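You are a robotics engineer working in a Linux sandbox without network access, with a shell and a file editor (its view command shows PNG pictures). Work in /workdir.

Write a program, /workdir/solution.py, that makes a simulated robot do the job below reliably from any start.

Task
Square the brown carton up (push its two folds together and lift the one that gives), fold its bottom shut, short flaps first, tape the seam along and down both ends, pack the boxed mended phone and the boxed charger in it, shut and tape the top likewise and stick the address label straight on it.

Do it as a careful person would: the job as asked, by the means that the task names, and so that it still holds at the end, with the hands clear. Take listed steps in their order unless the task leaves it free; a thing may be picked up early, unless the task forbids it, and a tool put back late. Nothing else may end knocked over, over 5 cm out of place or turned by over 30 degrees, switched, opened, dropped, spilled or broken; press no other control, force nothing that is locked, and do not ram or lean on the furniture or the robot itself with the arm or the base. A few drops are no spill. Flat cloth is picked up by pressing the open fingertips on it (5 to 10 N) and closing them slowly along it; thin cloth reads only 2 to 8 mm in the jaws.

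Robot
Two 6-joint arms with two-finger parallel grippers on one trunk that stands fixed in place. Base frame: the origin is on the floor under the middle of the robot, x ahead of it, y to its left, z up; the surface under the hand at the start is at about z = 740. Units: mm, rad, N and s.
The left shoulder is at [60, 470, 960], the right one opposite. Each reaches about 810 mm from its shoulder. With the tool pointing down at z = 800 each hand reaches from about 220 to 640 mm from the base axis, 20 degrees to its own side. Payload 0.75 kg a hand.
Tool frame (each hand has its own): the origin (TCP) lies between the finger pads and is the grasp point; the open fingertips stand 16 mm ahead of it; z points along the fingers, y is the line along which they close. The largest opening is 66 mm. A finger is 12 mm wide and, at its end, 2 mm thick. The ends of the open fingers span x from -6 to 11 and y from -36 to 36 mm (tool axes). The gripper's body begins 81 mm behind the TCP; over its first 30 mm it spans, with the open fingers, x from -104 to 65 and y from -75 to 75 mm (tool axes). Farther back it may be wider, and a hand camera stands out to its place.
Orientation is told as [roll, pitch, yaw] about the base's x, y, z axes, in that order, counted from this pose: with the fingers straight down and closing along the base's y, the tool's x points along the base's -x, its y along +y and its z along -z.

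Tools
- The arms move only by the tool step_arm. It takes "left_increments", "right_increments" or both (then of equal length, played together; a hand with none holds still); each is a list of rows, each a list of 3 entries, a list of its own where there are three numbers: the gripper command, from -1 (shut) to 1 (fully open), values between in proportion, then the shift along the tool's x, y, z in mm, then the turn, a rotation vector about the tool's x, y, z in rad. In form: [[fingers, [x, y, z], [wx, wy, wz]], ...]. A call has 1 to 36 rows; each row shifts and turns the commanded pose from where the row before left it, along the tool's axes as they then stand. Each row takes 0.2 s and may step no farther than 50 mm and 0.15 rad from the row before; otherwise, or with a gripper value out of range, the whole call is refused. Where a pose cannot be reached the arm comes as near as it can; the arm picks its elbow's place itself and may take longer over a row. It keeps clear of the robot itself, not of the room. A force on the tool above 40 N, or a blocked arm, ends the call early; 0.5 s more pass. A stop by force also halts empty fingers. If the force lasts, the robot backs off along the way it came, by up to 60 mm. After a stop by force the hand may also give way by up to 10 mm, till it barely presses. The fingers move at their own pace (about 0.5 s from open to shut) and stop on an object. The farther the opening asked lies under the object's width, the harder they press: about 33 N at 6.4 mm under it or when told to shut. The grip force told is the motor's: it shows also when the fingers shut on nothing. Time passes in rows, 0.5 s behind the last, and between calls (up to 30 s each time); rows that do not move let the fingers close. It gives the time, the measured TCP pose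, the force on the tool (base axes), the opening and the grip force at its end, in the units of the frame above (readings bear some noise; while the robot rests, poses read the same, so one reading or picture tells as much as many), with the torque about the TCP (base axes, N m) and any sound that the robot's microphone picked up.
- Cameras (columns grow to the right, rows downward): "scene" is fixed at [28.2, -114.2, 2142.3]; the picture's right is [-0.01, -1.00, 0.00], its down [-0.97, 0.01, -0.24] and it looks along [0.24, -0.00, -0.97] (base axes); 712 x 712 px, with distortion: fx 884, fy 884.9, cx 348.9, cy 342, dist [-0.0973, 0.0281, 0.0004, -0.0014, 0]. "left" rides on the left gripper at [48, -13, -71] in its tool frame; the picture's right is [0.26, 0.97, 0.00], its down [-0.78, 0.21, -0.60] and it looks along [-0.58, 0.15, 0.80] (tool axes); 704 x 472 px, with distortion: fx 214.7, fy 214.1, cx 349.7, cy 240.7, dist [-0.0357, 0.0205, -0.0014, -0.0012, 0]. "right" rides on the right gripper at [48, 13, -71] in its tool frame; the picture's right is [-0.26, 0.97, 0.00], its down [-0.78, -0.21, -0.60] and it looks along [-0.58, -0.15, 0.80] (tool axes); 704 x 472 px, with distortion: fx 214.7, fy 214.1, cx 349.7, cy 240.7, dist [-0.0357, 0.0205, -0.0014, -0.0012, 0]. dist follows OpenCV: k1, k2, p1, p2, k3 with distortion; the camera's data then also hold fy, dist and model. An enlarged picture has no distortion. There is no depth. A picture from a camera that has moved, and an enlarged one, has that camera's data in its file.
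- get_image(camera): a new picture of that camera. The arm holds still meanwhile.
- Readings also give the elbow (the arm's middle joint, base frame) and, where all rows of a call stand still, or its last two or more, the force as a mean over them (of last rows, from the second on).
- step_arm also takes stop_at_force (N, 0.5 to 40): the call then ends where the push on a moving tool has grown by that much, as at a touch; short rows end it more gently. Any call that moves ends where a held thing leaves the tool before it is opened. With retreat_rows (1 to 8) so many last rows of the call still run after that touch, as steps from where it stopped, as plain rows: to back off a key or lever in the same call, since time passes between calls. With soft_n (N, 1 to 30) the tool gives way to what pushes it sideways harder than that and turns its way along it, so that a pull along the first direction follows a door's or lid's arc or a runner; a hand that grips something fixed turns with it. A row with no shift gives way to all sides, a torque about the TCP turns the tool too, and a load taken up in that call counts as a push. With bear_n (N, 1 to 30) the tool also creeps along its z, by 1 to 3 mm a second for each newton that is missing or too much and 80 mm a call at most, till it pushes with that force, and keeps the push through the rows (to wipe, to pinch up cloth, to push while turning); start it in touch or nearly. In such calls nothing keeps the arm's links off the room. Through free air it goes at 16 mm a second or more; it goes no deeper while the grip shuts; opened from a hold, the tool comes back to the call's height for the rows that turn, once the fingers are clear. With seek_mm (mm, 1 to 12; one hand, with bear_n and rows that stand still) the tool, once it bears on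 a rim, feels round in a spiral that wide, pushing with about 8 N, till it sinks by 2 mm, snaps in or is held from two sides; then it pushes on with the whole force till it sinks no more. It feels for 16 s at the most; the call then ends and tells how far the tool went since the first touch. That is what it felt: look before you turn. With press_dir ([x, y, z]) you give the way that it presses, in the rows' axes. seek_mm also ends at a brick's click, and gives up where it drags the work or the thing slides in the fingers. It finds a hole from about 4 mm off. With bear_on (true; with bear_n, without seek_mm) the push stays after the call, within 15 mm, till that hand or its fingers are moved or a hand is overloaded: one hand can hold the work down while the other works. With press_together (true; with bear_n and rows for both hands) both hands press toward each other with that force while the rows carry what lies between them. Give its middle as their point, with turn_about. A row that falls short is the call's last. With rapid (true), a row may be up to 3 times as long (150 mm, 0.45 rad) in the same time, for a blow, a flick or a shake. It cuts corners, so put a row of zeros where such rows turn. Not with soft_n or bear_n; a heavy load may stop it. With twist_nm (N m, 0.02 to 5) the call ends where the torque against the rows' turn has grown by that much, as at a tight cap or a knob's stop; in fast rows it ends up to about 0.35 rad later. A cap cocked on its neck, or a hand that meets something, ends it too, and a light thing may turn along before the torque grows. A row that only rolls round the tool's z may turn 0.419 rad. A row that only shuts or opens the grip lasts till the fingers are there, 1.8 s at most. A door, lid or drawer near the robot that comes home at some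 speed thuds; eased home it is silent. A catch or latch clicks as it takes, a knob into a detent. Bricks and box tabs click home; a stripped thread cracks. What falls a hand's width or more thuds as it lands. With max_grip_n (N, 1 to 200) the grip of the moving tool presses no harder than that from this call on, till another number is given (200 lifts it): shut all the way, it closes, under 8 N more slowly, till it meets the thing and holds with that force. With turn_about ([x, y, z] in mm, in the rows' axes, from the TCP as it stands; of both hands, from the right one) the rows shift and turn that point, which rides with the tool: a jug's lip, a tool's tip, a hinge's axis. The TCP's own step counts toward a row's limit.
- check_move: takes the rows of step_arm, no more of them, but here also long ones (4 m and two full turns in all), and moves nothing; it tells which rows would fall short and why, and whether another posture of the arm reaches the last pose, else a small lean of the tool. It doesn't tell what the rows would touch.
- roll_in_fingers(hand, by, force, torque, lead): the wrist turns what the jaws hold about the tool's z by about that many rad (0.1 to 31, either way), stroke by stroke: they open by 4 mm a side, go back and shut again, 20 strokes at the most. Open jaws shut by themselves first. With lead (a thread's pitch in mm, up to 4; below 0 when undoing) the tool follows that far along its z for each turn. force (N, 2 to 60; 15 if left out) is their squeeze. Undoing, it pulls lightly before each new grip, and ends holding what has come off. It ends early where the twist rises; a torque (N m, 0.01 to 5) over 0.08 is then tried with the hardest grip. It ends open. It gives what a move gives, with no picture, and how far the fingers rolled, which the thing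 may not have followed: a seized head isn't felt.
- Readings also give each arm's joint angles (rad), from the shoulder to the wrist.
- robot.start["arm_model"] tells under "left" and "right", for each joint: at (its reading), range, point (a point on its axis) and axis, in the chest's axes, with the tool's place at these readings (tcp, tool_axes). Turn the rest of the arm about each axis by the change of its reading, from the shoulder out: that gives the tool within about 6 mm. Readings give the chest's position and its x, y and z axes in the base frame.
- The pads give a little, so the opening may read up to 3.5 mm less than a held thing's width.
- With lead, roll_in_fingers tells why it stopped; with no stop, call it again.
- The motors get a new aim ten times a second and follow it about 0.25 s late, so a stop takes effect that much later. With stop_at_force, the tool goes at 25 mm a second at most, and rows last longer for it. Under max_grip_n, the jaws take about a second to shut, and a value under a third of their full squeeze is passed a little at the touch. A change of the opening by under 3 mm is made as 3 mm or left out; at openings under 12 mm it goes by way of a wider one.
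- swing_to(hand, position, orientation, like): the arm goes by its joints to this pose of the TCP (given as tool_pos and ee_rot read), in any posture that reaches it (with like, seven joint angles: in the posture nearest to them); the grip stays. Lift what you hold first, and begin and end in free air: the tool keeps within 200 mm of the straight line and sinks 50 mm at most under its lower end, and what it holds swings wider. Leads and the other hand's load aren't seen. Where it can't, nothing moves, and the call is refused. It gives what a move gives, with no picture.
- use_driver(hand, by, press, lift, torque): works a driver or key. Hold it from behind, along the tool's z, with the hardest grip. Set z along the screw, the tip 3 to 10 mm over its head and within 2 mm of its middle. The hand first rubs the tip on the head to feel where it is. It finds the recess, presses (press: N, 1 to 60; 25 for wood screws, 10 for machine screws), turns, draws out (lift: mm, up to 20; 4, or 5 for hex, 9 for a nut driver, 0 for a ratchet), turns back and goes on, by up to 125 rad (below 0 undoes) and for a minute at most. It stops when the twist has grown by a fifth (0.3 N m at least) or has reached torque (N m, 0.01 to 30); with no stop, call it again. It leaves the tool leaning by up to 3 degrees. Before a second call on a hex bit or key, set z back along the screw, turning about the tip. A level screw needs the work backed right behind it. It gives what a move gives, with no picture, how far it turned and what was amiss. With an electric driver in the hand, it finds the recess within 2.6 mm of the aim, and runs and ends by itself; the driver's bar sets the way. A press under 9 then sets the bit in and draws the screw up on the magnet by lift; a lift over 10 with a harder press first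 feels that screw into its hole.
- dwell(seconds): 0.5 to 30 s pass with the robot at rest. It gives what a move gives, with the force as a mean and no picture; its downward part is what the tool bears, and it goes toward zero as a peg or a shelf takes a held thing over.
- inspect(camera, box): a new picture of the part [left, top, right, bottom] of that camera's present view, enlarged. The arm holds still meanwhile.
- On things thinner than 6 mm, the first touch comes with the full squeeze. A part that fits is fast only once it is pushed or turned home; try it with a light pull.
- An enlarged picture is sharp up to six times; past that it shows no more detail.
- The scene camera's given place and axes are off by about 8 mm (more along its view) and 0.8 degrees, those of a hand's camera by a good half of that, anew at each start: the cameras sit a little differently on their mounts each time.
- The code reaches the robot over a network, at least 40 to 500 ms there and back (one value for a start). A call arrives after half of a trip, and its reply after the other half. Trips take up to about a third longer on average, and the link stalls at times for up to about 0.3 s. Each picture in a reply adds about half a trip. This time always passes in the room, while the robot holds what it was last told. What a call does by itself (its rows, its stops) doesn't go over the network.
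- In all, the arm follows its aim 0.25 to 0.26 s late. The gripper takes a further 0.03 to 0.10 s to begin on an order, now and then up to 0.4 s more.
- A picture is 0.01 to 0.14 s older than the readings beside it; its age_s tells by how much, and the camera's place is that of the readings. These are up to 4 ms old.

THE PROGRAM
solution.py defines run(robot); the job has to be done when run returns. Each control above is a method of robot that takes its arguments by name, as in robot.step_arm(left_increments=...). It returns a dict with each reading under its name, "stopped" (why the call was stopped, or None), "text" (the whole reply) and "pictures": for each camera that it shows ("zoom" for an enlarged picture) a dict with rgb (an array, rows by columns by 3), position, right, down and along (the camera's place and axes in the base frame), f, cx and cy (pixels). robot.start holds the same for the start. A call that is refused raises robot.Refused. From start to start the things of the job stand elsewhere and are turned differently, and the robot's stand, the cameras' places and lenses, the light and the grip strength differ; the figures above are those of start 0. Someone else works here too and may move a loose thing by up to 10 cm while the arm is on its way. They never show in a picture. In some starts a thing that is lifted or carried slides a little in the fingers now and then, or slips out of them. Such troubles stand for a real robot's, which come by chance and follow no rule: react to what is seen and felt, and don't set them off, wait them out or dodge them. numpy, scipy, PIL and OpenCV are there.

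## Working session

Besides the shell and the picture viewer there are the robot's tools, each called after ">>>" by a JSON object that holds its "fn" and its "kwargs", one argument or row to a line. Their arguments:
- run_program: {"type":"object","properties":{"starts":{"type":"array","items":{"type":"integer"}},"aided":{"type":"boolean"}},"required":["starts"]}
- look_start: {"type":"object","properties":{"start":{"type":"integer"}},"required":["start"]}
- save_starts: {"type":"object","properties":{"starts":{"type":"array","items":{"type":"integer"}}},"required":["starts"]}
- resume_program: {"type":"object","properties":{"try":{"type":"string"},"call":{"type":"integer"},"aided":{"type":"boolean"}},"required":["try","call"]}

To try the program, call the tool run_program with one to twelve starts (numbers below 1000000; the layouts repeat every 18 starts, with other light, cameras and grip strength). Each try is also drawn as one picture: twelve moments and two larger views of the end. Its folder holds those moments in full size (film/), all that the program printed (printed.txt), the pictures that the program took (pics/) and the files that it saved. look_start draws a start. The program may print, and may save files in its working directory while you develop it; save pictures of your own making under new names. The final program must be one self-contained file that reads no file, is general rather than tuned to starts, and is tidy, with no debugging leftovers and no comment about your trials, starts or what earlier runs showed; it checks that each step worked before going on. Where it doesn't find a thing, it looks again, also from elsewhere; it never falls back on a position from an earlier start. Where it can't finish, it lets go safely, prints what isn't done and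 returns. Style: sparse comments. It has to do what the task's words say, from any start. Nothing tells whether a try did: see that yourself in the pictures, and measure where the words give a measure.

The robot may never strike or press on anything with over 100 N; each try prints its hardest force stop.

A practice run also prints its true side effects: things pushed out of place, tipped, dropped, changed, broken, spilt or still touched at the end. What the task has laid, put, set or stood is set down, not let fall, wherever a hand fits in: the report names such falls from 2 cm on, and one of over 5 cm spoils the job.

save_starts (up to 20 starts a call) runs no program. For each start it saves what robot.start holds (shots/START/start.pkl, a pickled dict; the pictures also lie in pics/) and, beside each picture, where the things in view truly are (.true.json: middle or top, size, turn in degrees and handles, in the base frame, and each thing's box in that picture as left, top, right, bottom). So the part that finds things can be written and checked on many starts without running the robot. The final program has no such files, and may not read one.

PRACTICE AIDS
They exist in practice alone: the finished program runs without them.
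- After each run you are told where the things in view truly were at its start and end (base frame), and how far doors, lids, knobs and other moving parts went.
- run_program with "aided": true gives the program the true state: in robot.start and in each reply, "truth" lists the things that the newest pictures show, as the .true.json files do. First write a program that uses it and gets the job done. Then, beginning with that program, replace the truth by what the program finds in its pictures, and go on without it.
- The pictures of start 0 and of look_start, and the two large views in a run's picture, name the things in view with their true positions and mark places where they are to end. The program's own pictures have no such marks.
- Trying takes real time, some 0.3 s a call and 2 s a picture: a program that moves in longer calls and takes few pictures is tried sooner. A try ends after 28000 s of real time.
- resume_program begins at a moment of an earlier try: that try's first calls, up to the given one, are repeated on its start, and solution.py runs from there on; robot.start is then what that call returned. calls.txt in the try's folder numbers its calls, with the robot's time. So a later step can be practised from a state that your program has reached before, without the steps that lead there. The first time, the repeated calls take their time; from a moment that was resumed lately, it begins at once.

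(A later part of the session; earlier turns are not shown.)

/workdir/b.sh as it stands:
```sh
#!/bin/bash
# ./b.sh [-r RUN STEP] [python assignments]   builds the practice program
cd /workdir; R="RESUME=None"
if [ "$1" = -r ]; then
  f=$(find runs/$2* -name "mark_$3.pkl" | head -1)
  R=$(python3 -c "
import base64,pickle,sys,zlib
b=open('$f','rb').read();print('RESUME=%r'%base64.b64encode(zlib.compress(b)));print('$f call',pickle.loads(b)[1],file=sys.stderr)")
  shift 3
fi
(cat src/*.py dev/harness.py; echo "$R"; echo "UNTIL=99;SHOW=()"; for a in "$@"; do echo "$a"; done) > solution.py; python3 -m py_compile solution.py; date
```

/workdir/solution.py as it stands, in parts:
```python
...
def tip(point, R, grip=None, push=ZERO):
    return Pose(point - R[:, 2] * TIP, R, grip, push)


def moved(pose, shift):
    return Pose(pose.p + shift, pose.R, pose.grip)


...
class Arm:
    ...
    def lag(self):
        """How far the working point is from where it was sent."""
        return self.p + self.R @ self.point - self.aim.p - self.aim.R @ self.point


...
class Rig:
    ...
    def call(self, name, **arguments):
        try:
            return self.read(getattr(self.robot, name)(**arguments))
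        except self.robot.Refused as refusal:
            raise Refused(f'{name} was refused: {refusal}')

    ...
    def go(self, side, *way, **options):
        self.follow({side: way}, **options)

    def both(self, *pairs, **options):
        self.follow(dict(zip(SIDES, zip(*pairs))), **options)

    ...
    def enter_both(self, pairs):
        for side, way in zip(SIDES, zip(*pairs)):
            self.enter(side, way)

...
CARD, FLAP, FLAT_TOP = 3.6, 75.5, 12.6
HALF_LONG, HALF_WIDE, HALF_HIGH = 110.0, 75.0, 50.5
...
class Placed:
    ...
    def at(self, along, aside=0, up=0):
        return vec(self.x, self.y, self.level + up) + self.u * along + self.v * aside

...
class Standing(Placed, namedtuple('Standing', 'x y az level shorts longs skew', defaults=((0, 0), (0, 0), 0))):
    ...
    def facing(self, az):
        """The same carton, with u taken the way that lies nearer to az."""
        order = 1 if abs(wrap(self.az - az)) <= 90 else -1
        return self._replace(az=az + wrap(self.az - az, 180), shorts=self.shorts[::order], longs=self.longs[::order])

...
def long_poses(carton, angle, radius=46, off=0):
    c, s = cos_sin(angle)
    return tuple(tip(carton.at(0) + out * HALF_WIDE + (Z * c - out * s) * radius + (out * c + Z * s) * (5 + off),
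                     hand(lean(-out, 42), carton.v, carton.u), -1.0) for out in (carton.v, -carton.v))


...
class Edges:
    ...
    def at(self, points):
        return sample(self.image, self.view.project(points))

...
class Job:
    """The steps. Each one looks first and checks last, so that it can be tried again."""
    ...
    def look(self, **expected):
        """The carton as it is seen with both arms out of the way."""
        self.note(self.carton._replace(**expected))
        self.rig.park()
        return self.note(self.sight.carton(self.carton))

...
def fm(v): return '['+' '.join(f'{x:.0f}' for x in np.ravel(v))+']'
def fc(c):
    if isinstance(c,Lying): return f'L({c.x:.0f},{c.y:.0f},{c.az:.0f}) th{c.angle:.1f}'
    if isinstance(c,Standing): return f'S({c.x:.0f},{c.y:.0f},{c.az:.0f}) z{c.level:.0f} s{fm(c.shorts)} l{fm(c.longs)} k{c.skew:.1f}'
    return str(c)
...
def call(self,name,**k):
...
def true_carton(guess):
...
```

>>> {"fn": "run_program", "kwargs": {
  "starts": [0,3,9],
  "aided": true
}}

```text
start 0: the program ran to its end; ended at 566 s after 244 calls; force stops 0; side effects: none; picture: runs/075_start0/film.png
truly, at the start (base frame, mm): brown carton middle [395.0, -110.0, 742.0], turned -108.0 degrees; boxed mended phone middle [271.0, 123.0, 765.0], turned -80.0 degrees; brown carton inside top [352.0, -96.0, 818.0], turned -108.0 degrees; boxed charger middle [446.0, 204.0, 755.0], turned -162.0 degrees; address label middle [582.0, 137.0, 815.0], turned -88.0 degrees; brown carton front bottom flap middle [310.0, -82.0, 742.0], turned to 0.0 degrees (shut 90.0, open 0.0); brown carton left bottom flap middle [325.0, -50.0, 748.0], turned to 0.0 degrees (shut 90.0, open 0.0); brown carton back bottom flap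 middle [264.0, -225.0, 751.0], turned to 0.0 degrees (shut 90.0, open 0.0); brown carton left wall middle [406.0, -77.0, 748.0], turned to 2.0 degrees (shut 90.0, open 0.0); brown carton back wall middle [348.0, -253.0, 751.0], turned to 178.0 degrees (shut 90.0, open 0.0); brown carton left top flap middle [486.0, -103.0, 748.0], turned to 0.0 degrees (shut 90.0, open 0.0); brown carton front top flap middle [479.0, -138.0, 742.0], turned to 0.0 degrees (shut 90.0, open 0.0); brown carton back top flap middle [433.0, -280.0, 751.0], turned to 0.0 degrees (shut 90.0, open 0.0); label feeder middle [608.0, 138.0, 777.0], turned -88.0 degrees; grey caddy middle [391.0, 440.0, 764.0], turned -90.0 degrees; red tape gun middle [394.0, -471.0, 769.0], turned 10.0 degrees
truly, at the end (base frame, mm): brown carton middle [365.0, 6.0, 866.0], turned 0.0 degrees; boxed mended phone middle [276.0, 212.0, 765.0], turned -1.0 degrees; brown carton inside top [365.0, 82.0, 911.0], turned 0.0 degrees; boxed charger middle [446.0, 204.0, 755.0], turned -162.0 degrees; address label middle [582.0, 137.0, 815.0], turned -88.0 degrees; orange press pad middle [315.0, -654.0, 767.0], turned -90.0 degrees; press pad rest middle [315.0, -654.0, 752.0], turned -90.0 degrees; bare display middle [308.0, -758.0, 766.0], turned -90.0 degrees; cracked black glass middle [324.0, -758.0, 768.0], turned -90.0 degrees; red tape gun middle [394.0, -471.0, 769.0], turned 10.0 degrees
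truly, parts that move: brown carton front bottom flap turns from 90 (shut) to 0 (open) degrees: 0 at the start, -1.7 to 3.6 on the way, 3.5 at the end; brown carton left bottom flap turns from 90 (shut) to 0 (open) degrees: 0 at the start, 0 to 154.7 on the way, 93.5 at the end; brown carton back bottom flap turns from 90 (shut) to 0 (open) degrees: 0 at the start, -0.9 to 85.9 on the way, 50.4 at the end; brown carton left wall turns from 90 (shut) to 0 (open) degrees: 2 at the start, 2 to 135 on the way, 88 at the end; brown carton back wall turns from 90 (shut) to 0 (open) degrees: 178 at the start, 45 to 178 on the way, 92 at the end; brown carton left top flap turns from 90 (shut) to 0 (open) degrees: 0 at the start, 0 to 0 on the way, 0 at the end; brown carton front top flap turns from 90 (shut) to 0 (open) degrees: 0 at the start, -3 to 3.5 on the way, -0.9 at the end; brown carton back top flap turns from 90 (shut) to 0 (open) degrees: 0 at the start, 0 to 6.1 on the way, 1.5 at the end
  @193 step 6 Trying again: a long flap did not fold
  @210 step 6 Trying again: a long flap did not fold
  @227 step 6 Trying again: a long flap did not fold
  @244 step 6 Giving up: a long flap did not fold
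NOT DONE from 6 fold the long bottom flaps
calls 244 cpu 47

start 3: the program ran to its end; ended at 728 s after 388 calls; force stops 0; side effects: none; picture: runs/075_start3/film.png
truly, at the start (base frame, mm): brown carton middle [480.0, -30.0, 742.0], turned -90.0 degrees; boxed mended phone middle [381.0, 276.0, 765.0], turned -71.0 degrees; brown carton inside top [435.0, -30.0, 818.0], turned -90.0 degrees; boxed charger middle [496.0, 266.0, 755.0], turned 115.0 degrees; address label middle [615.0, 205.0, 815.0], turned -90.0 degrees; brown carton front bottom flap middle [391.0, -30.0, 742.0], turned to 0.0 degrees (shut 90.0, open 0.0); brown carton left bottom flap middle [395.0, 5.0, 748.0], turned to 0.0 degrees (shut 90.0, open 0.0); brown carton back bottom flap middle [391.0, -180.0, 751.0], turned to 0.0 degrees (shut 90.0, open 0.0); brown carton left wall middle [480.0, 5.0, 748.0], turned to 2.0 degrees (shut 90.0, open 0.0); brown carton back wall middle [480.0, -180.0, 751.0], turned to 178.0 degrees (shut 90.0, open 0.0); brown carton left top flap middle [565.0, 5.0, 748.0], turned to 0.0 degrees (shut 90.0, open 0.0); brown carton front top flap middle [569.0, -30.0, 742.0], turned to 0.0 degrees (shut 90.0, open 0.0); brown carton back top flap middle [569.0, -180.0, 751.0], turned to 0.0 degrees (shut 90.0, open 0.0); label feeder middle [641.0, 205.0, 777.0], turned -90.0 degrees; grey caddy middle [491.0, 490.0, 764.0], turned -90.0 degrees
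truly, at the end (base frame, mm): brown carton middle [413.0, -238.0, 866.0], turned -3.0 degrees; boxed mended phone middle [372.0, 301.0, 765.0], turned 30.0 degrees; brown carton inside top [417.0, -161.0, 911.0], turned -3.0 degrees; boxed charger middle [496.0, 266.0, 755.0], turned 115.0 degrees; address label middle [615.0, 205.0, 815.0], turned -90.0 degrees; orange press pad middle [415.0, -604.0, 767.0], turned -90.0 degrees; press pad rest middle [415.0, -604.0, 752.0], turned -90.0 degrees; bare display middle [408.0, -708.0, 766.0], turned -90.0 degrees; cracked black glass middle [424.0, -708.0, 768.0], turned -90.0 degrees
truly, parts that move: brown carton front bottom flap turns from 90 (shut) to 0 (open) degrees: 0 at the start, -1.2 to 90.4 on the way, 90.3 at the end; brown carton left bottom flap turns from 90 (shut) to 0 (open) degrees: 0 at the start, 0 to 154.5 on the way, 93.8 at the end; brown carton back bottom flap turns from 90 (shut) to 0 (open) degrees: 0 at the start, 0 to 90.4 on the way, 90.4 at the end; brown carton left wall turns from 90 (shut) to 0 (open) degrees: 2 at the start, 2 to 132.6 on the way, 87.5 at the end; brown carton back wall turns from 90 (shut) to 0 (open) degrees: 178 at the start, 47.4 to 178 on the way, 92.5 at the end; brown carton left top flap turns from 90 (shut) to 0 (open) degrees: 0 at the start, 0 to 0 on the way, -0 at the end; brown carton front top flap turns from 90 (shut) to 0 (open) degrees: 0 at the start, -0.5 to 3.6 on the way, 1 at the end; brown carton back top flap turns from 90 (shut) to 0 (open) degrees: 0 at the start, -0.8 to 5.7 on the way, 1.5 at the end
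  @284 step 7 Trying again: stopped (right hand): the held thing left the tool; the commanded pose is now the measured one
  @319 step 7 Trying again: the gun was not found
  @352 step 7 Trying again: the gun was not found
  @385 step 7 Giving up: the gun was not found
NOT DONE from 7 tape the bottom
calls 388 cpu 58

start 9: the program ran to its end; ended at 443 s after 205 calls; force stops 0; side effects: none; picture: runs/075_start9/film.png
truly, at the start (base frame, mm): brown carton middle [378.0, -125.0, 742.0], turned -92.0 degrees; boxed mended phone middle [313.0, 136.0, 765.0], turned 102.0 degrees; brown carton inside top [333.0, -123.0, 818.0], turned -92.0 degrees; boxed charger middle [458.0, 108.0, 755.0], turned -138.0 degrees; address label middle [608.0, 111.0, 815.0], turned -68.0 degrees; brown carton back top flap middle [461.0, -278.0, 751.0], turned to 0.0 degrees (shut 90.0, open 0.0); brown carton back wall middle [372.0, -275.0, 751.0], turned to 178.0 degrees (shut 90.0, open 0.0); brown carton front top flap middle [466.0, -128.0, 742.0], turned to 0.0 degrees (shut 90.0, open 0.0); brown carton back bottom flap middle [283.0, -271.0, 751.0], turned to 0.0 degrees (shut 90.0, open 0.0); brown carton left top flap middle [464.0, -93.0, 748.0], turned to 0.0 degrees (shut 90.0, open 0.0); brown carton left wall middle [379.0, -90.0, 748.0], turned to 2.0 degrees (shut 90.0, open 0.0); brown carton front bottom flap middle [289.0, -122.0, 742.0], turned to 0.0 degrees (shut 90.0, open 0.0); brown carton left bottom flap middle [294.0, -87.0, 748.0], turned to 0.0 degrees (shut 90.0, open 0.0); red tape gun middle [444.0, -471.0, 769.0], turned 10.0 degrees; leaflet middle [745.0, -247.0, 873.0], turned -92.0 degrees; label feeder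 middle [632.0, 121.0, 777.0], turned -68.0 degrees
truly, at the end (base frame, mm): brown carton middle [379.0, 88.0, 742.0], turned -93.0 degrees; boxed mended phone middle [312.0, 264.0, 765.0], turned -179.0 degrees; brown carton inside top [334.0, 91.0, 818.0], turned -93.0 degrees; boxed charger middle [468.0, 225.0, 755.0], turned 164.0 degrees; address label middle [608.0, 111.0, 815.0], turned -68.0 degrees; orange press pad middle [365.0, -654.0, 767.0], turned -90.0 degrees; press pad rest middle [365.0, -654.0, 752.0], turned -90.0 degrees; bare display middle [358.0, -758.0, 766.0], turned -90.0 degrees; cracked black glass middle [374.0, -758.0, 768.0], turned -90.0 degrees; red dust blower middle [500.0, 605.0, 800.0], turned -90.0 degrees
truly, parts that move: brown carton back top flap turns from 90 (shut) to 0 (open) degrees: 0 at the start, 0 to 0 on the way, 0 at the end; brown carton back wall turns from 90 (shut) to 0 (open) degrees: 178 at the start, 93.9 to 178 on the way, 177.5 at the end; brown carton front top flap turns from 90 (shut) to 0 (open) degrees: 0 at the start, 0 to 0.3 on the way, 0.1 at the end; brown carton back bottom flap turns from 90 (shut) to 0 (open) degrees: 0 at the start, 0 to 0 on the way, 0 at the end; brown carton left top flap turns from 90 (shut) to 0 (open) degrees: 0 at the start, 0 to 0.1 on the way, -0 at the end; brown carton left wall turns from 90 (shut) to 0 (open) degrees: 2 at the start, 2 to 86.1 on the way, 2.6 at the end; brown carton front bottom flap turns from 90 (shut) to 0 (open) degrees: 0 at the start, -0.1 to 0 on the way, 0 at the end; brown carton left bottom flap turns from 90 (shut) to 0 (open) degrees: 0 at the start, 0 to 0.1 on the way, 0.1 at the end
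  @134 step 2 Trying again: the carton is not square
  @143 step 2 Trying again: the carton may have been moved
  @183 step 2 Trying again: the carton is not square
  @199 step 2 Giving up: the right arm cannot reach [368.  -2. 911.]
NOT DONE from 2 square the carton up
calls 205 cpu 34
```

```bash
cd /workdir && grep -E "SEE|FAILED|STEP" runs/075_start0/log.txt | cut -c1-330 | head -50; echo; grep -E "SEE|FAILED|STEP" runs/075_start3/log.txt | cut -c1-330 | head -70
```

```text
0 ==== STEP 0 find the things
50 SEE survey L(403,-110,-108) th3.7 charger [454 205 755] sc0.67 err[8 1 0 1] phone [279 124 765] sc0.62 err[8 1 0 0] [255 -514 769] 10 sc0.69 err[9 1 0 -0] [591 139 815] 3 sc0.77 err[9 2 0 1] front 210.0 17.2s
50 ==== STEP 1 make room
51 SEE item phone [279 124 765] sc0.62 err[8 1 0 0] 0.0s
52 SEE item phone [279 124 765] sc0.62 err[8 1 0 0] 0.0s
55 SEE confirm phone[51] 0.0s
62 SEE held_item [-2 0 -3] [0 -0 -0] sc0.76 0.2s
68 SEE item phone [284 212 765] sc0.59 err[8 -0 0 0] 0.0s
69 SEE item charger [454 205 755] sc0.68 err[8 1 0 1] 0.0s
70 SEE carton L(403,-110,-108) th3.7 sc0.79 err[8 0 -0] true th2.0 0.2s
77 SEE confirm carton[77] 0.1s
85 SEE carton L(343,-97,-91) th3.6 sc0.78 err[8 -0 -0] true th2.0 0.2s
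85 ==== STEP 2 square the carton up
86 SEE carton L(344,-97,-91) th3.5 sc0.78 err[9 -0 -0] true th2.0 0.2s
92 SEE confirm carton[79] 0.1s
117 SEE carton L(343,-100,-91) th92.7 sc0.63 err[7 0 -0] true th92.6 0.2s
117 ==== STEP 3 stand it bottom up
118 SEE carton L(343,-100,-91) th92.7 sc0.65 err[7 0 -0] true th92.6 0.2s
129 SEE confirm carton[65] 0.1s
143 SEE carton S(387,-109,-89) z916 s[-0 -0] l[-1 1] k2.7 sc0.70 err[9 0 -0] true k2.8 0.8s
143 ==== STEP 4 fold the short bottom flaps
144 SEE carton S(387,-109,-89) z916 s[-0 -0] l[-1 1] k2.7 sc0.70 err[9 0 -0] true k2.8 0.7s
151 SEE confirm carton[70] 0.1s
160 SEE carton S(386,-110,-90) z916 s[93 101] l[-2 0] k2.7 sc0.67 err[9 0 -0] true k2.6 0.7s
160 ==== STEP 5 turn it for taping
161 SEE carton S(386,-110,-90) z916 s[91 102] l[-2 0] k2.8 sc0.67 err[9 0 -0] true k2.6 0.7s
165 SEE confirm carton[66] 0.1s
175 SEE carton S(382,-141,2) z916 s[95 94] l[-1 -1] k2.4 sc0.67 err[8 -0 -0] true k2.6 0.8s
175 ==== STEP 6 fold the long bottom flaps
176 SEE carton S(382,-140,2) z916 s[95 94] l[-1 -1] k2.4 sc0.67 err[9 -0 -0] true k2.6 0.8s
182 SEE confirm carton[67] 0.1s
193 SEE carton S(377,-82,1) z916 s[96 94] l[3 48] k2.2 sc0.68 err[8 -0 -0] true k2.5 3.7s
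193 FAILED a long flap did not fold fold_longs:1915<step:2270
194 SEE carton S(377,-82,1) z916 s[95 94] l[4 47] k2.1 sc0.67 err[8 -0 -0] true k2.5 0.8s
199 SEE confirm carton[67] 0.1s
210 SEE carton S(377,-29,0) z916 s[95 94] l[3 49] k2.1 sc0.69 err[8 0 0] true k2.2 3.6s
210 FAILED a long flap did not fold fold_longs:1915<step:2270
211 SEE carton S(376,-29,0) z916 s[95 94] l[4 49] k2.1 sc0.70 err[8 0 0] true k2.2 0.8s
216 SEE confirm carton[70] 0.1s
227 SEE carton S(376,27,-0) z916 s[95 94] l[4 50] k2.3 sc0.68 err[8 1 -0] true k2.4 3.6s
227 FAILED a long flap did not fold fold_longs:1915<step:2270
228 SEE carton S(376,27,-0) z916 s[95 93] l[4 50] k2.3 sc0.68 err[8 1 -0] true k2.4 0.8s
233 SEE confirm carton[68] 0.1s
244 SEE carton S(375,83,0) z916 s[95 93] l[4 50] k1.9 sc0.64 err[8 0 0] true k2.0 3.5s
244 FAILED a long flap did not fold fold_longs:1915<step:2270

0 ==== STEP 0 find the things
50 SEE survey L(483,-29,-90) th1.6 charger [499 267 755] sc0.70 err[3 1 0 0] phone [383 277 765] sc0.63 err[2 1 0 0] [349 -461 769] 10 sc0.68 err[3 3 0 -0] [618 206 815] 0 sc0.85 err[3 1 0 0] front 305.0 15.4s
50 ==== STEP 1 make room
51 SEE item phone [383 277 765] sc0.64 err[2 1 0 0] 0.0s
52 SEE item phone [383 277 765] sc0.64 err[2 1 0 0] 0.0s
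55 SEE confirm phone[56] 0.0s
63 SEE held_item [-1 0 -1] [0 -1 -0] sc0.73 0.2s
69 SEE item phone [375 301 765] sc0.68 err[3 0 0 0] 0.0s
70 SEE item charger [499 267 755] sc0.69 err[3 1 0 0] 0.0s
71 SEE carton L(483,-29,-90) th1.6 sc0.83 err[3 1 0] true th2.0 0.2s
78 SEE confirm carton[84] 0.1s
86 SEE carton L(403,-66,-89) th2.0 sc0.86 err[3 1 0] true th2.0 0.2s
86 ==== STEP 2 square the carton up
87 SEE carton L(403,-66,-89) th1.7 sc0.86 err[3 1 0] true th2.0 0.2s
93 SEE confirm carton[88] 0.1s
115 SEE carton L(404,-77,-88) th90.2 sc0.79 err[3 -1 -0] true th89.3 0.2s
115 ==== STEP 3 stand it bottom up
116 SEE carton L(404,-77,-88) th90.1 sc0.80 err[3 -1 -0] true th89.3 0.2s
127 SEE confirm carton[80] 0.1s
141 SEE carton S(422,-89,-90) z916 s[1 -0] l[-0 0] k-0.3 sc0.74 err[3 1 -0] true k-0.3 0.7s
141 ==== STEP 4 fold the short bottom flaps
142 SEE carton S(422,-89,-90) z916 s[1 -0] l[-0 0] k-0.4 sc0.74 err[3 1 -0] true k-0.3 0.7s
149 SEE confirm carton[75] 0.1s
158 SEE carton S(420,-89,-90) z916 s[88 90] l[-0 0] k1.6 sc0.73 err[3 1 -0] true k1.6 0.7s
158 ==== STEP 5 turn it for taping
159 SEE carton S(420,-89,-90) z916 s[88 90] l[-0 0] k1.6 sc0.73 err[3 1 -0] true k1.6 0.7s
163 SEE confirm carton[76] 0.1s
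173 SEE carton S(425,-163,-3) z916 s[95 94] l[-1 0] k2.7 sc0.71 err[3 1 -0] true k2.6 0.8s
173 ==== STEP 6 fold the long bottom flaps
174 SEE carton S(425,-163,-3) z916 s[95 94] l[-1 0] k2.7 sc0.70 err[4 1 -0] true k2.6 0.8s
180 SEE confirm carton[70] 0.1s
189 SEE carton S(423,-164,-3) z916 s[93 94] l[53 44] k2.5 sc0.71 err[3 0 -0] true k2.6 0.8s
189 ==== STEP 7 tape the bottom
190 SEE carton S(423,-164,-3) z916 s[94 94] l[53 43] k2.6 sc0.71 err[3 0 -0] true k2.6 0.8s
191 SEE gun [349 -461 769] 10 sc0.69 err[3 3 0 -0] 0.1s
195 SEE confirm gun[66] 0.0s
200 SEE held_gun [-1 0 2 0 -1 -0] sc0.67 true[1 -2 -2 0 -0 -0] roller err[3 1 -2] 0.4s
204 SEE confirm carton[75] 0.1s
211 SEE held_gun [-2 0 2 -0 -2 -0] sc0.66 true[-2 -3 -2 0 -1 -0] roller err[4 1 -1] 0.4s
213 SEE held_gun [-1 0 2 -0 -1 -0] sc0.68 true[1 -3 -2 0 -0 -1] roller err[3 1 -1] 0.4s
228 SEE held_gun [-7 0 2 -0 -1 -1] sc0.65 true[-5 -3 -1 0 -0 -1] roller err[2 2 -1] 0.4s
261 SEE held_gun [-7 -0 2 0 -2 -0] sc0.69 true[-3 -0 -0 0 -1 -0] roller err[3 -1 -1] 0.3s
275 SEE held_gun [-8 -1 2 0 -2 9] sc0.72 true[-4 -3 -1 -0 -2 8] roller err[2 1 -2] 0.3s
284 FAILED stopped (right hand): the held thing left the tool; the commanded pose is now the measured one check:318<swing:311<travel:465<enter:475<return_gun:1969<tape:2042<step:2270
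291 SEE carton S(423,-160,-3) z916 s[90 90] l[90 90] k2.4 sc0.53 err[3 1 0] true k2.5 3.0s
319 SEE gun None 4.6s
319 FAILED the gun was not found find:1481<gun:1533<g:2247<take_gun:1944<tape:2031<step:2270
325 SEE carton S(423,-160,-3) z916 s[90 90] l[90 90] k2.6 sc0.53 err[3 1 0] true k2.5 3.0s
352 SEE gun None 5.6s
352 FAILED the gun was not found find:1481<gun:1533<g:2247<take_gun:1944<tape:2031<step:2270
358 SEE carton S(423,-160,-3) z916 s[90 90] l[90 90] k2.5 sc0.53 err[3 1 0] true k2.5 3.1s
385 SEE gun None 5.6s
385 FAILED the gun was not found find:1481<gun:1533<g:2247<take_gun:1944<tape:2031<step:2270
```

```bash
cd /workdir && sed -n '/STEP 2/,$p' runs/075_start9/log.txt | cut -c1-200 | head -48
```

```text
103 ==== STEP 2 square the carton up
104 SEE carton L(367,-100,-90) th1.0 sc0.82 err[-1 2 0] true th2.0 0.2s
105 step 24 t172 l[364 26 824] e[-2 -2 0] F[-4 4 0] Ty0.10 g0.0  
107 step 1 t174 r[224 -574 1137] e[-1 0 -2] F[0 -2 1] Ty0.13 g65.7  
108 step 13 t177 r[368 -345 831] e[-1 -1 1] F[1 0 2] Ty0.11 g65.7  
110 SEE confirm carton[82] 0.1s
111 step 8 t181 l[366 27 763] e[0 -1 1] F[-3 4 4] Ty0.05 g0.0 r[363 -161 780] e[-4 -1 -1] F[-2 -1 2] Ty0.11 g65.7  
112 step 5 t183 l[367 25 753] e[2 -2 4] F[-3 7 9] Ty0.21 g0.0 r[364 -160 773] e[-3 0 5] F[-5 -6 22] Ty0.42 g66.0  
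113 step 1 t184 l[364 29 771] e[-1 1 -3] F[4 -5 -4] Ty-0.09 g0.0 r[366 -160 793] e[-1 -0 0] F[0 1 -4] Ty-0.07 g65.7  
114 step 7 t186 l[364 30 770] e[-1 2 -4] F[-1 2 0] Ty-0.14 g0.0 r[367 -344 789] e[-2 1 -1] F[4 1 -4] Ty-0.15 g65.7  
115 step 6 t188 l[367 22 754] e[1 0 -0] F[-4 4 2] Ty-0.07 g0.0 r[369 -335 770] e[1 -0 -0] F[-3 -1 2] Ty0.13 g65.7  
116 step 5 t189 l[370 17 754] e[4 8 -0] F[-10 25 13] Ty0.04 g0.0 r[372 -330 769] e[4 -15 -2] F[-7 -20 10] Ty0.21 g66.1  
117 step 34 t197 l[367 25 751] e[1 3 0] F[1 3 4] Ty-0.06 g0.0 r[369 -186 916] e[2 -2 0] F[-3 -5 -0] Ty-0.09 g65.9  
118 step 11 t200 r[369 -178 912] e[2 -1 1] F[-4 -5 -1] Ty-0.08 g65.7  
119 step 9 t202 l[363 163 922] e[-2 1 0] F[2 -2 -2] Ty-0.05 g0.0  
120 step 6 t204 r[367 -146 907] e[-0 0 0] F[-4 -5 -1] Ty-0.10 g65.7  
121 step 16 t208 r[368 -119 903] e[1 1 1] F[-4 -6 -1] Ty-0.11 g12.7  
122 step 12 t211 r[368 -129 903] e[1 -0 0] F[4 5 -1] Ty0.11 g12.7  
123 step 19 t216 r[368 -55 871] e[2 1 1] F[-4 -4 1] Ty0.13 g12.7  
124 dwel 0 t242 l[362 164 926] e[-2 2 4] F[1 -1 -1] Ty0.01 g0.0 r[369 -53 870] e[3 4 1] F[0 -2 1] Ty-0.02 g12.7  
125 step 16 t246 r[368 -130 908] e[1 -1 -1] F[5 5 -1] Ty-0.11 g12.7  
126 step 9 t248 r[368 -161 929] e[1 -1 -1] F[6 4 -1] Ty-0.09 g12.7  
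127 step 2 t249 r[369 -162 991] e[2 -2 2] F[-0 0 -4] Ty-0.10 g12.7  
128 step 16 t253 l[218 571 1140] e[-1 -0 4] F[1 0 -3] Ty-0.15 g0.0  
130 step 17 t258 r[227 -575 1138] e[2 -1 -1] F[3 -1 3] Ty-0.11 g12.7  
134 SEE carton L(378,-97,-90) th-2.0 sc0.44 err[10 4 0] true th30.1 2.8s
134 FAILED the carton is not square square_up:1850<step:2270
137 SEE carton L(378,-96,-90) th-1.4 sc0.49 err[10 5 0] true th30.1 1.6s
138 step 24 t271 l[379 29 823] e[1 -2 -1] F[-4 3 2] Ty0.07 g0.0  
140 step 1 t273 r[225 -574 1136] e[-0 0 -3] F[-0 -1 0] Ty-0.01 g65.6  
141 step 13 t276 r[375 -341 825] e[-3 0 1] F[-0 -1 2] Ty0.04 g65.6  
143 SEE confirm carton[38] 0.1s
143 FAILED the carton may have been moved confirm:1548<g:2247<raise_walls:1820<square_up:1847<step:2270
144 step 8 t280 l[378 31 905] e[-0 -0 1] F[0 -0 -2] Ty-0.07 g0.0  
145 step 8 t282 r[379 -342 904] e[1 -1 -0] F[-0 0 -4] Ty-0.10 g65.6  
146 step 24 t288 l[218 571 1135] e[-1 -0 -1] F[3 0 3] Ty-0.11 g0.0  
148 step 12 t292 r[224 -576 1141] e[-1 -2 2] F[2 -0 -2] Ty-0.02 g65.6  
152 SEE carton L(377,-96,-90) th-0.6 sc0.39 err[9 3 1] true th26.7 1.6s
153 step 24 t301 l[377 30 824] e[0 -1 -0] F[-4 4 1] Ty0.04 g0.0  
155 step 13 t305 r[375 -340 826] e[-1 1 0] F[1 -0 2] Ty0.10 g65.6  
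156 SEE confirm carton[] 0.0s
157 step 8 t308 l[380 30 771] e[3 -1 9] F[-5 9 12] Ty0.21 g0.0 r[376 -168 769] e[-1 -12 -7] F[-0 -9 -2] Ty0.08 g66.0  
158 step 5 t310 l[382 28 766] e[5 -3 17] F[-12 19 25] Ty0.28 g0.0 r[376 -167 759] e[-1 -11 -4] F[-4 -15 9] Ty-0.11 g66.0  
159 step 1 t311 l[381 32 775] e[4 1 1] F[4 -2 -1] Ty-0.03 g0.0 r[376 -161 782] e[-1 -5 -6] F[0 -3 -5] Ty-0.08 g66.0  
160 step 2 t312 l[377 32 763] e[0 0 1] F[1 -1 1] Ty0.07 g0.0 r[376 -155 776] e[-1 1 -1] F[2 1 2] Ty0.12 g65.6  
161 step 5 t314 l[378 30 754] e[1 -2 5] F[-5 8 10] Ty0.17 g0.0 r[374 -156 769] e[-2 0 5] F[-6 -7 20] Ty0.38 g66.0  
162 step 1 t314 l[377 32 774] e[-0 1 -1] F[4 -5 -3] Ty-0.08 g0.0 r[375 -157 787] e[-2 -1 -2] F[1 2 -2] Ty-0.10 g65.6  
163 step 7 t317 l[376 33 774] e[-1 2 -0] F[5 -4 -3] Ty-0.05 g0.0 r[374 -341 787] e[-2 1 1] F[5 2 -3] Ty0.08 g65.6  
```

```bash
cd /workdir && sed -n '/STEP 6/,/FAILED/p' runs/075_start0/log.txt | cut -c1-200; sed -n '/STEP 6/,/DONE/p' runs/065_start0/log.txt | cut -c1-200; sed -n '/^275 SEE/,/^291/p' runs/075_start3/log.txt | cut -c1-200; ls runs/075_start3/pics | tail -32 | grep png | tr '\n' ' '; ls runs/075_start3/film
```

```text
175 ==== STEP 6 fold the long bottom flaps
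176 SEE carton S(382,-140,2) z916 s[95 94] l[-1 -1] k2.4 sc0.67 err[9 -0 -0] true k2.6 0.8s
177 step 24 t360 l[380 -6 985] e[2 -2 3] F[-5 5 -2] Ty0.00 g0.0  
179 step 1 t362 r[226 -573 1144] e[-1 1 -2] F[-1 1 -1] Ty-0.04 g0.0  
180 step 13 t365 r[387 -278 981] e[1 -1 -1] F[1 0 2] Ty0.08 g0.0  
182 SEE confirm carton[67] 0.1s
183 step 2 t367 l[379 -34 975] e[-1 -0 1] F[-4 6 -1] Ty0.04 g0.0 r[386 -247 973] e[1 1 -1] F[-4 -1 -0] Ty0.08 g0.0  
184 step 22 t372 l[383 -104 934] e[2 -4 9] F[2 -3 6] Ty0.11 g0.0 r[384 -177 932] e[1 3 7] F[0 -3 10] Ty0.14 g0.0  
185 dwel 0 t393 l[381 -104 928] e[0 -4 3] F[1 -1 4] Ty0.07 g0.0 r[382 -179 922] e[-1 1 -4] F[-0 -0 0] Ty0.07 g0.0  
186 step 11 t395 l[381 -61 1028] e[0 -1 -0] F[-0 -1 -4] Ty-0.03 g0.0 r[385 -221 1030] e[1 -1 2] F[-1 0 -3] Ty-0.07 g0.0  
187 step 27 t402 l[228 571 1142] e[-2 2 0] F[2 1 2] Ty-0.08 g0.0  
189 step 13 t406 r[227 -573 1148] e[-0 1 1] F[3 -0 3] Ty-0.10 g0.0  
193 SEE carton S(377,-82,1) z916 s[96 94] l[3 48] k2.2 sc0.68 err[8 -0 -0] true k2.5 3.7s
193 FAILED a long flap did not fold fold_longs:1915<step:2270
164 ==== STEP 6 fold the long bottom flaps
165 SEE carton S(381,-143,2) z916 s[93 93] l[-1 0] k2.6 0.0s
166 step 24 t343 l[377 -7 985] e[1 -0 2] F[-4 6 -1] Ty0.05 g0.0  
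168 step 1 t344 r[227 -575 1141] e[-0 -0 -1] F[0 0 0] Ty-0.05 g0.0  
169 step 13 t348 r[388 -279 986] e[2 1 3] F[-4 -0 -0] Ty0.09 g0.0  
173 SEE still_there True 0.0s
174 step 2 t350 l[376 -36 973] e[-1 1 -1] F[-4 7 -1] Ty0.12 g0.0 r[384 -249 973] e[-0 1 -1] F[-4 -2 0] Ty0.04 g0.0  
175 step 22 t355 l[388 -102 935] e[8 2 10] F[3 1 7] Ty0.04 g0.0 r[388 -185 931] e[6 -2 6] F[3 -3 8] Ty0.09 g0.0  
176 dwel 0 t375 l[386 -102 930] e[7 1 5] F[2 3 8] Ty0.03 g0.0 r[387 -184 931] e[6 -1 5] F[3 -3 10] Ty-0.02 g0.0  
177 step 11 t378 l[378 -63 1028] e[0 1 -0] F[-0 -0 -3] Ty-0.02 g0.0 r[384 -223 1030] e[1 0 1] F[0 1 -4] Ty-0.07 g0.0  
178 step 28 t384 l[230 568 1142] e[1 -1 0] F[3 1 4] Ty-0.16 g0.0  
180 step 13 t388 r[227 -573 1142] e[-1 1 -1] F[2 0 2] Ty-0.12 g0.0  
182 SEE carton S(379,-141,1) z916 s[93 93] l[53 53] k2.6 0.0s
182 DONE S(379,-141,1) z916 s[93 93] l[53 53] k2.6
275 SEE held_gun [-8 -1 2 0 -2 9] sc0.72 true[-4 -3 -1 -0 -2 8] roller err[2 1 -2] 0.3s
276 step 6 t563 l[408 -97 974] e[2 1 -1] F[-2 0 -4] Ty-0.13 g65.9  
277 step 30 t570 l[226 571 1141] e[-1 -1 1] F[3 1 3] Ty-0.15 g65.9  
279 step 4 t572 r[285 -149 1161] e[-3 1 -0] F[-4 -1 -5] Ty0.25 g23.5  
280 step 4 t574 r[399 -193 1174] e[-2 -1 -0] F[-4 -1 -5] Ty0.18 g23.2  
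281 step 4 t576 r[497 -283 1160] e[-2 -1 -1] F[-5 1 -5] Ty0.18 g22.7  
282 step 1 t576 r[516 -312 1154] e[-5 -0 -2] F[-6 1 -6] Ty0.17 g22.7  
283 step 2 t578 r[516 -314 1120] e[0 -0 5] F[1 1 2] Ty0.06 g11.9 thud 
284 swing_to stopped (right hand): the held thing left the tool; the commanded pose is now the measured one None
284 FAILED stopped (right hand): the held thing left the tool; the commanded pose is now the measured one check:318<swing:311<travel:465<enter:475<return_gun:1969<tape:2042<step:2270
286 step 10 t582 r[516 -314 1199] e[0 -0 1] F[0 -1 -4] Ty-0.03 g0.0  
287 step 20 t587 r[226 -571 1142] e[-1 -0 1] F[2 -1 3] Ty-0.14 g0.0  
291 SEE carton S(423,-160,-3) z916 s[90 90] l[90 90] k2.4 sc0.53 err[3 1 0] true k2.5 3.0s
400_zoom.png 401_scene.png 402_zoom.png 403_zoom.png 404_scene.png 405_zoom.png 408_right.png 409_zoom.png 414_left.png 415_zoom.png 418_left.png 419_zoom.png 424_right.png 425_zoom.png 428_right.png 429_zoom.png 00_0s.png
01_38s.png
02_68s.png
03_91s.png
04_131s.png
05_189s.png
06_336s.png
07_471s.png
08_582s.png
09_624s.png
10_682s.png
11_728s.png
```

View /workdir/runs/075_start3/film.png

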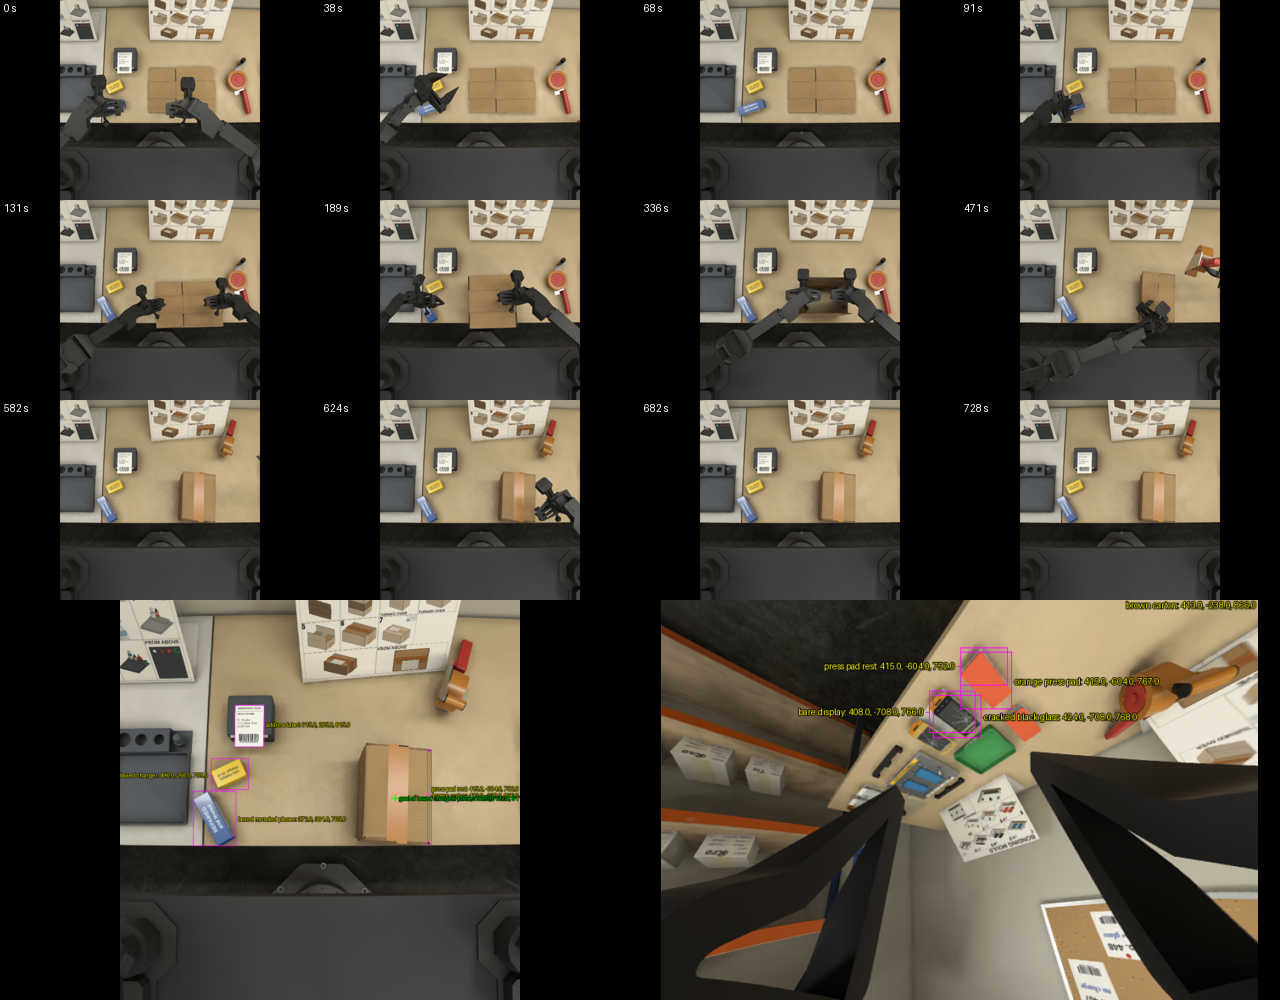

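```bash
cd /workdir
cat > dev/x3.py <<'E'

def fold_longs(self):
    rig, carton = self.rig, self.look().facing(0)
    back = tip(carton.at(0, HALF_WIDE + CARD + 1, -15), long_poses(carton, 0)[0].R, -1.0)
    rig.enter_both([long_poses(carton, 0, 55, 45), long_poses(carton, 0), long_poses(carton, 90)])
    rig.both((moved(back, carton.v * 25), long_poses(carton, 0, 46, 15)[1]))
    rig.go('left', back, step=5)
    for a in (-5, 0, 3, 6, 9, 12, 16, 20, 25, 30, 40, 50):
        rig.both((back, long_poses(carton, a)[1]), step=4)
        rig.call('get_image', camera='scene');c = true_carton(carton)
        print(a, fc(c), c.longs, 'lag', fm(self.left.lag()), fm(self.right.lag()), 'F', fm(self.left.force), fm(self.right.force))
Job.fold_longs = fold_longs
E
./b.sh -r 075_start0 6 'UNTIL=7' && cat dev/x3.py >> solution.py
```

```text
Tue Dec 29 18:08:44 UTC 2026runs/075_start0/mark_6.pkl call 175
```

>>> {"fn": "resume_program", "kwargs": {
  "try": "075_start0",
  "call": 175,
  "aided": true
}}

```text
start 0: the program ran to its end; ended at 381 s after 32 calls; force stops 0; side effects: ship carton back is still touched; ship carton front bottom is still touched; picture: runs/076_start0/film.png
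truly, at the start (base frame, mm): brown carton middle [395.0, -110.0, 742.0], turned -108.0 degrees; boxed mended phone middle [271.0, 123.0, 765.0], turned -80.0 degrees; brown carton inside top [352.0, -96.0, 818.0], turned -108.0 degrees; boxed charger middle [446.0, 204.0, 755.0], turned -162.0 degrees; address label middle [582.0, 137.0, 815.0], turned -88.0 degrees; brown carton front bottom flap middle [310.0, -82.0, 742.0], turned to 0.0 degrees (shut 90.0, open 0.0); brown carton left bottom flap middle [325.0, -50.0, 748.0], turned to 0.0 degrees (shut 90.0, open 0.0); brown carton back bottom flap middle [264.0, -225.0, 751.0], turned to 0.0 degrees (shut 90.0, open 0.0); brown carton left wall middle [406.0, -77.0, 748.0], turned to 2.0 degrees (shut 90.0, open 0.0); brown carton back wall middle [348.0, -253.0, 751.0], turned to 178.0 degrees (shut 90.0, open 0.0); brown carton left top flap middle [486.0, -103.0, 748.0], turned to 0.0 degrees (shut 90.0, open 0.0); brown carton front top flap middle [479.0, -138.0, 742.0], turned to 0.0 degrees (shut 90.0, open 0.0); brown carton back top flap middle [433.0, -280.0, 751.0], turned to 0.0 degrees (shut 90.0, open 0.0); label feeder middle [608.0, 138.0, 777.0], turned -88.0 degrees; grey caddy middle [391.0, 440.0, 764.0], turned -90.0 degrees; red tape gun middle [394.0, -471.0, 769.0], turned 10.0 degrees
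truly, at the end (base frame, mm): brown carton middle [375.0, -217.0, 869.0], turned 2.0 degrees; boxed mended phone middle [276.0, 212.0, 765.0], turned -1.0 degrees; brown carton inside top [373.0, -140.0, 912.0], turned 2.0 degrees; boxed charger middle [446.0, 204.0, 755.0], turned -162.0 degrees; address label middle [582.0, 137.0, 815.0], turned -88.0 degrees; brown carton front bottom flap middle [374.0, -189.0, 946.0], turned to 44.5 degrees (shut 90.0, open 0.0); brown carton back bottom flap middle [376.0, -61.0, 955.0], turned to -0.9 degrees (shut 90.0, open 0.0); brown carton back wall middle [376.0, -63.0, 866.0], turned to 92.4 degrees (shut 90.0, open 0.0); brown carton right bottom flap middle [449.0, -136.0, 912.0], turned to 92.8 degrees (shut 90.0, open 0.0); brown carton left bottom flap middle [302.0, -143.0, 912.0], turned to 93.7 degrees (shut 90.0, open 0.0); brown carton back top flap middle [376.0, -65.0, 778.0], turned to 1.1 degrees (shut 90.0, open 0.0); brown carton right wall middle [488.0, -136.0, 868.0], turned to 87.6 degrees (shut 90.0, open 0.0); brown carton left wall middle [264.0, -143.0, 868.0], turned to 87.6 degrees (shut 90.0, open 0.0); brown carton front top flap middle [375.0, -218.0, 780.0], turned to 0.3 degrees (shut 90.0, open 0.0); brown carton left top flap middle [264.0, -144.0, 783.0], turned to 0.0 degrees (shut 90.0, open 0.0); red tape gun middle [394.0, -471.0, 769.0], turned 10.0 degrees
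truly, parts that move: brown carton front bottom flap turns from 90 (shut) to 0 (open) degrees: 0 at the start, -1.7 to 44.5 on the way, 44.5 at the end; brown carton left bottom flap turns from 90 (shut) to 0 (open) degrees: 0 at the start, 0 to 154.7 on the way, 93.7 at the end; brown carton back bottom flap turns from 90 (shut) to 0 (open) degrees: 0 at the start, -0.9 to 0 on the way, -0.9 at the end; brown carton left wall turns from 90 (shut) to 0 (open) degrees: 2 at the start, 2 to 135 on the way, 87.6 at the end; brown carton back wall turns from 90 (shut) to 0 (open) degrees: 178 at the start, 45 to 178 on the way, 92.4 at the end; brown carton left top flap turns from 90 (shut) to 0 (open) degrees: 0 at the start, 0 to 0 on the way, 0 at the end; brown carton front top flap turns from 90 (shut) to 0 (open) degrees: 0 at the start, 0 to 3.5 on the way, 0.3 at the end; brown carton back top flap turns from 90 (shut) to 0 (open) degrees: 0 at the start, 0 to 1.7 on the way, 1.1 at the end
-5 S(375,-141,1) z916 s[94 94] l[-2 -1] k2.6 (-1.5, -0.9) lag [1 -1 1] [2 1 -0] F [-4 6 -1] [-5 -2 -1]
0 S(375,-141,1) z916 s[94 94] l[1 -1] k2.6 (1.0, -0.9) lag [1 -1 1] [2 -0 -1] F [-4 6 0] [-4 -3 0]
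3 S(374,-141,2) z916 s[94 93] l[4 -1] k2.5 (3.7, -0.9) lag [1 -1 1] [2 -1 -1] F [-4 7 1] [-5 -6 -0]
6 S(373,-141,2) z916 s[94 93] l[5 -1] k2.4 (4.6, -0.9) lag [1 -1 1] [2 -2 -1] F [-4 7 0] [-6 -6 0]
9 S(374,-141,2) z916 s[94 93] l[6 -1] k2.3 (6.3, -0.9) lag [1 -1 1] [3 -3 -1] F [-4 8 2] [-5 -7 1]
12 S(374,-141,2) z916 s[94 93] l[8 -1] k2.2 (8.4, -0.9) lag [1 -1 0] [3 -4 -1] F [-4 8 1] [-4 -7 1]
16 S(374,-141,2) z916 s[94 93] l[10 -1] k2.2 (10.5, -0.9) lag [1 -1 0] [4 -6 -1] F [-4 10 2] [-4 -9 1]
20 S(376,-140,2) z916 s[94 93] l[13 -1] k2.1 (13.1, -0.9) lag [2 0 0] [5 -6 -0] F [-5 9 1] [-5 -10 1]
25 S(376,-140,2) z916 s[94 93] l[15 -1] k2.6 (15.4, -0.9) lag [2 1 -0] [6 -8 0] F [-4 11 4] [-4 -12 2]
30 S(376,-140,2) z916 s[94 93] l[20 -1] k2.6 (20.3, -0.9) lag [2 1 -0] [7 -8 1] F [-5 11 3] [-4 -12 3]
40 S(376,-140,2) z916 s[94 93] l[35 -1] k2.5 (34.7, -0.9) lag [2 1 -0] [7 -7 -0] F [-3 10 3] [-5 -10 2]
50 S(375,-140,2) z916 s[94 93] l[44 -1] k2.4 (44.5, -0.9) lag [2 1 -1] [7 -7 2] F [-4 10 3] [-3 -11 2]
calls 207 cpu 1
```

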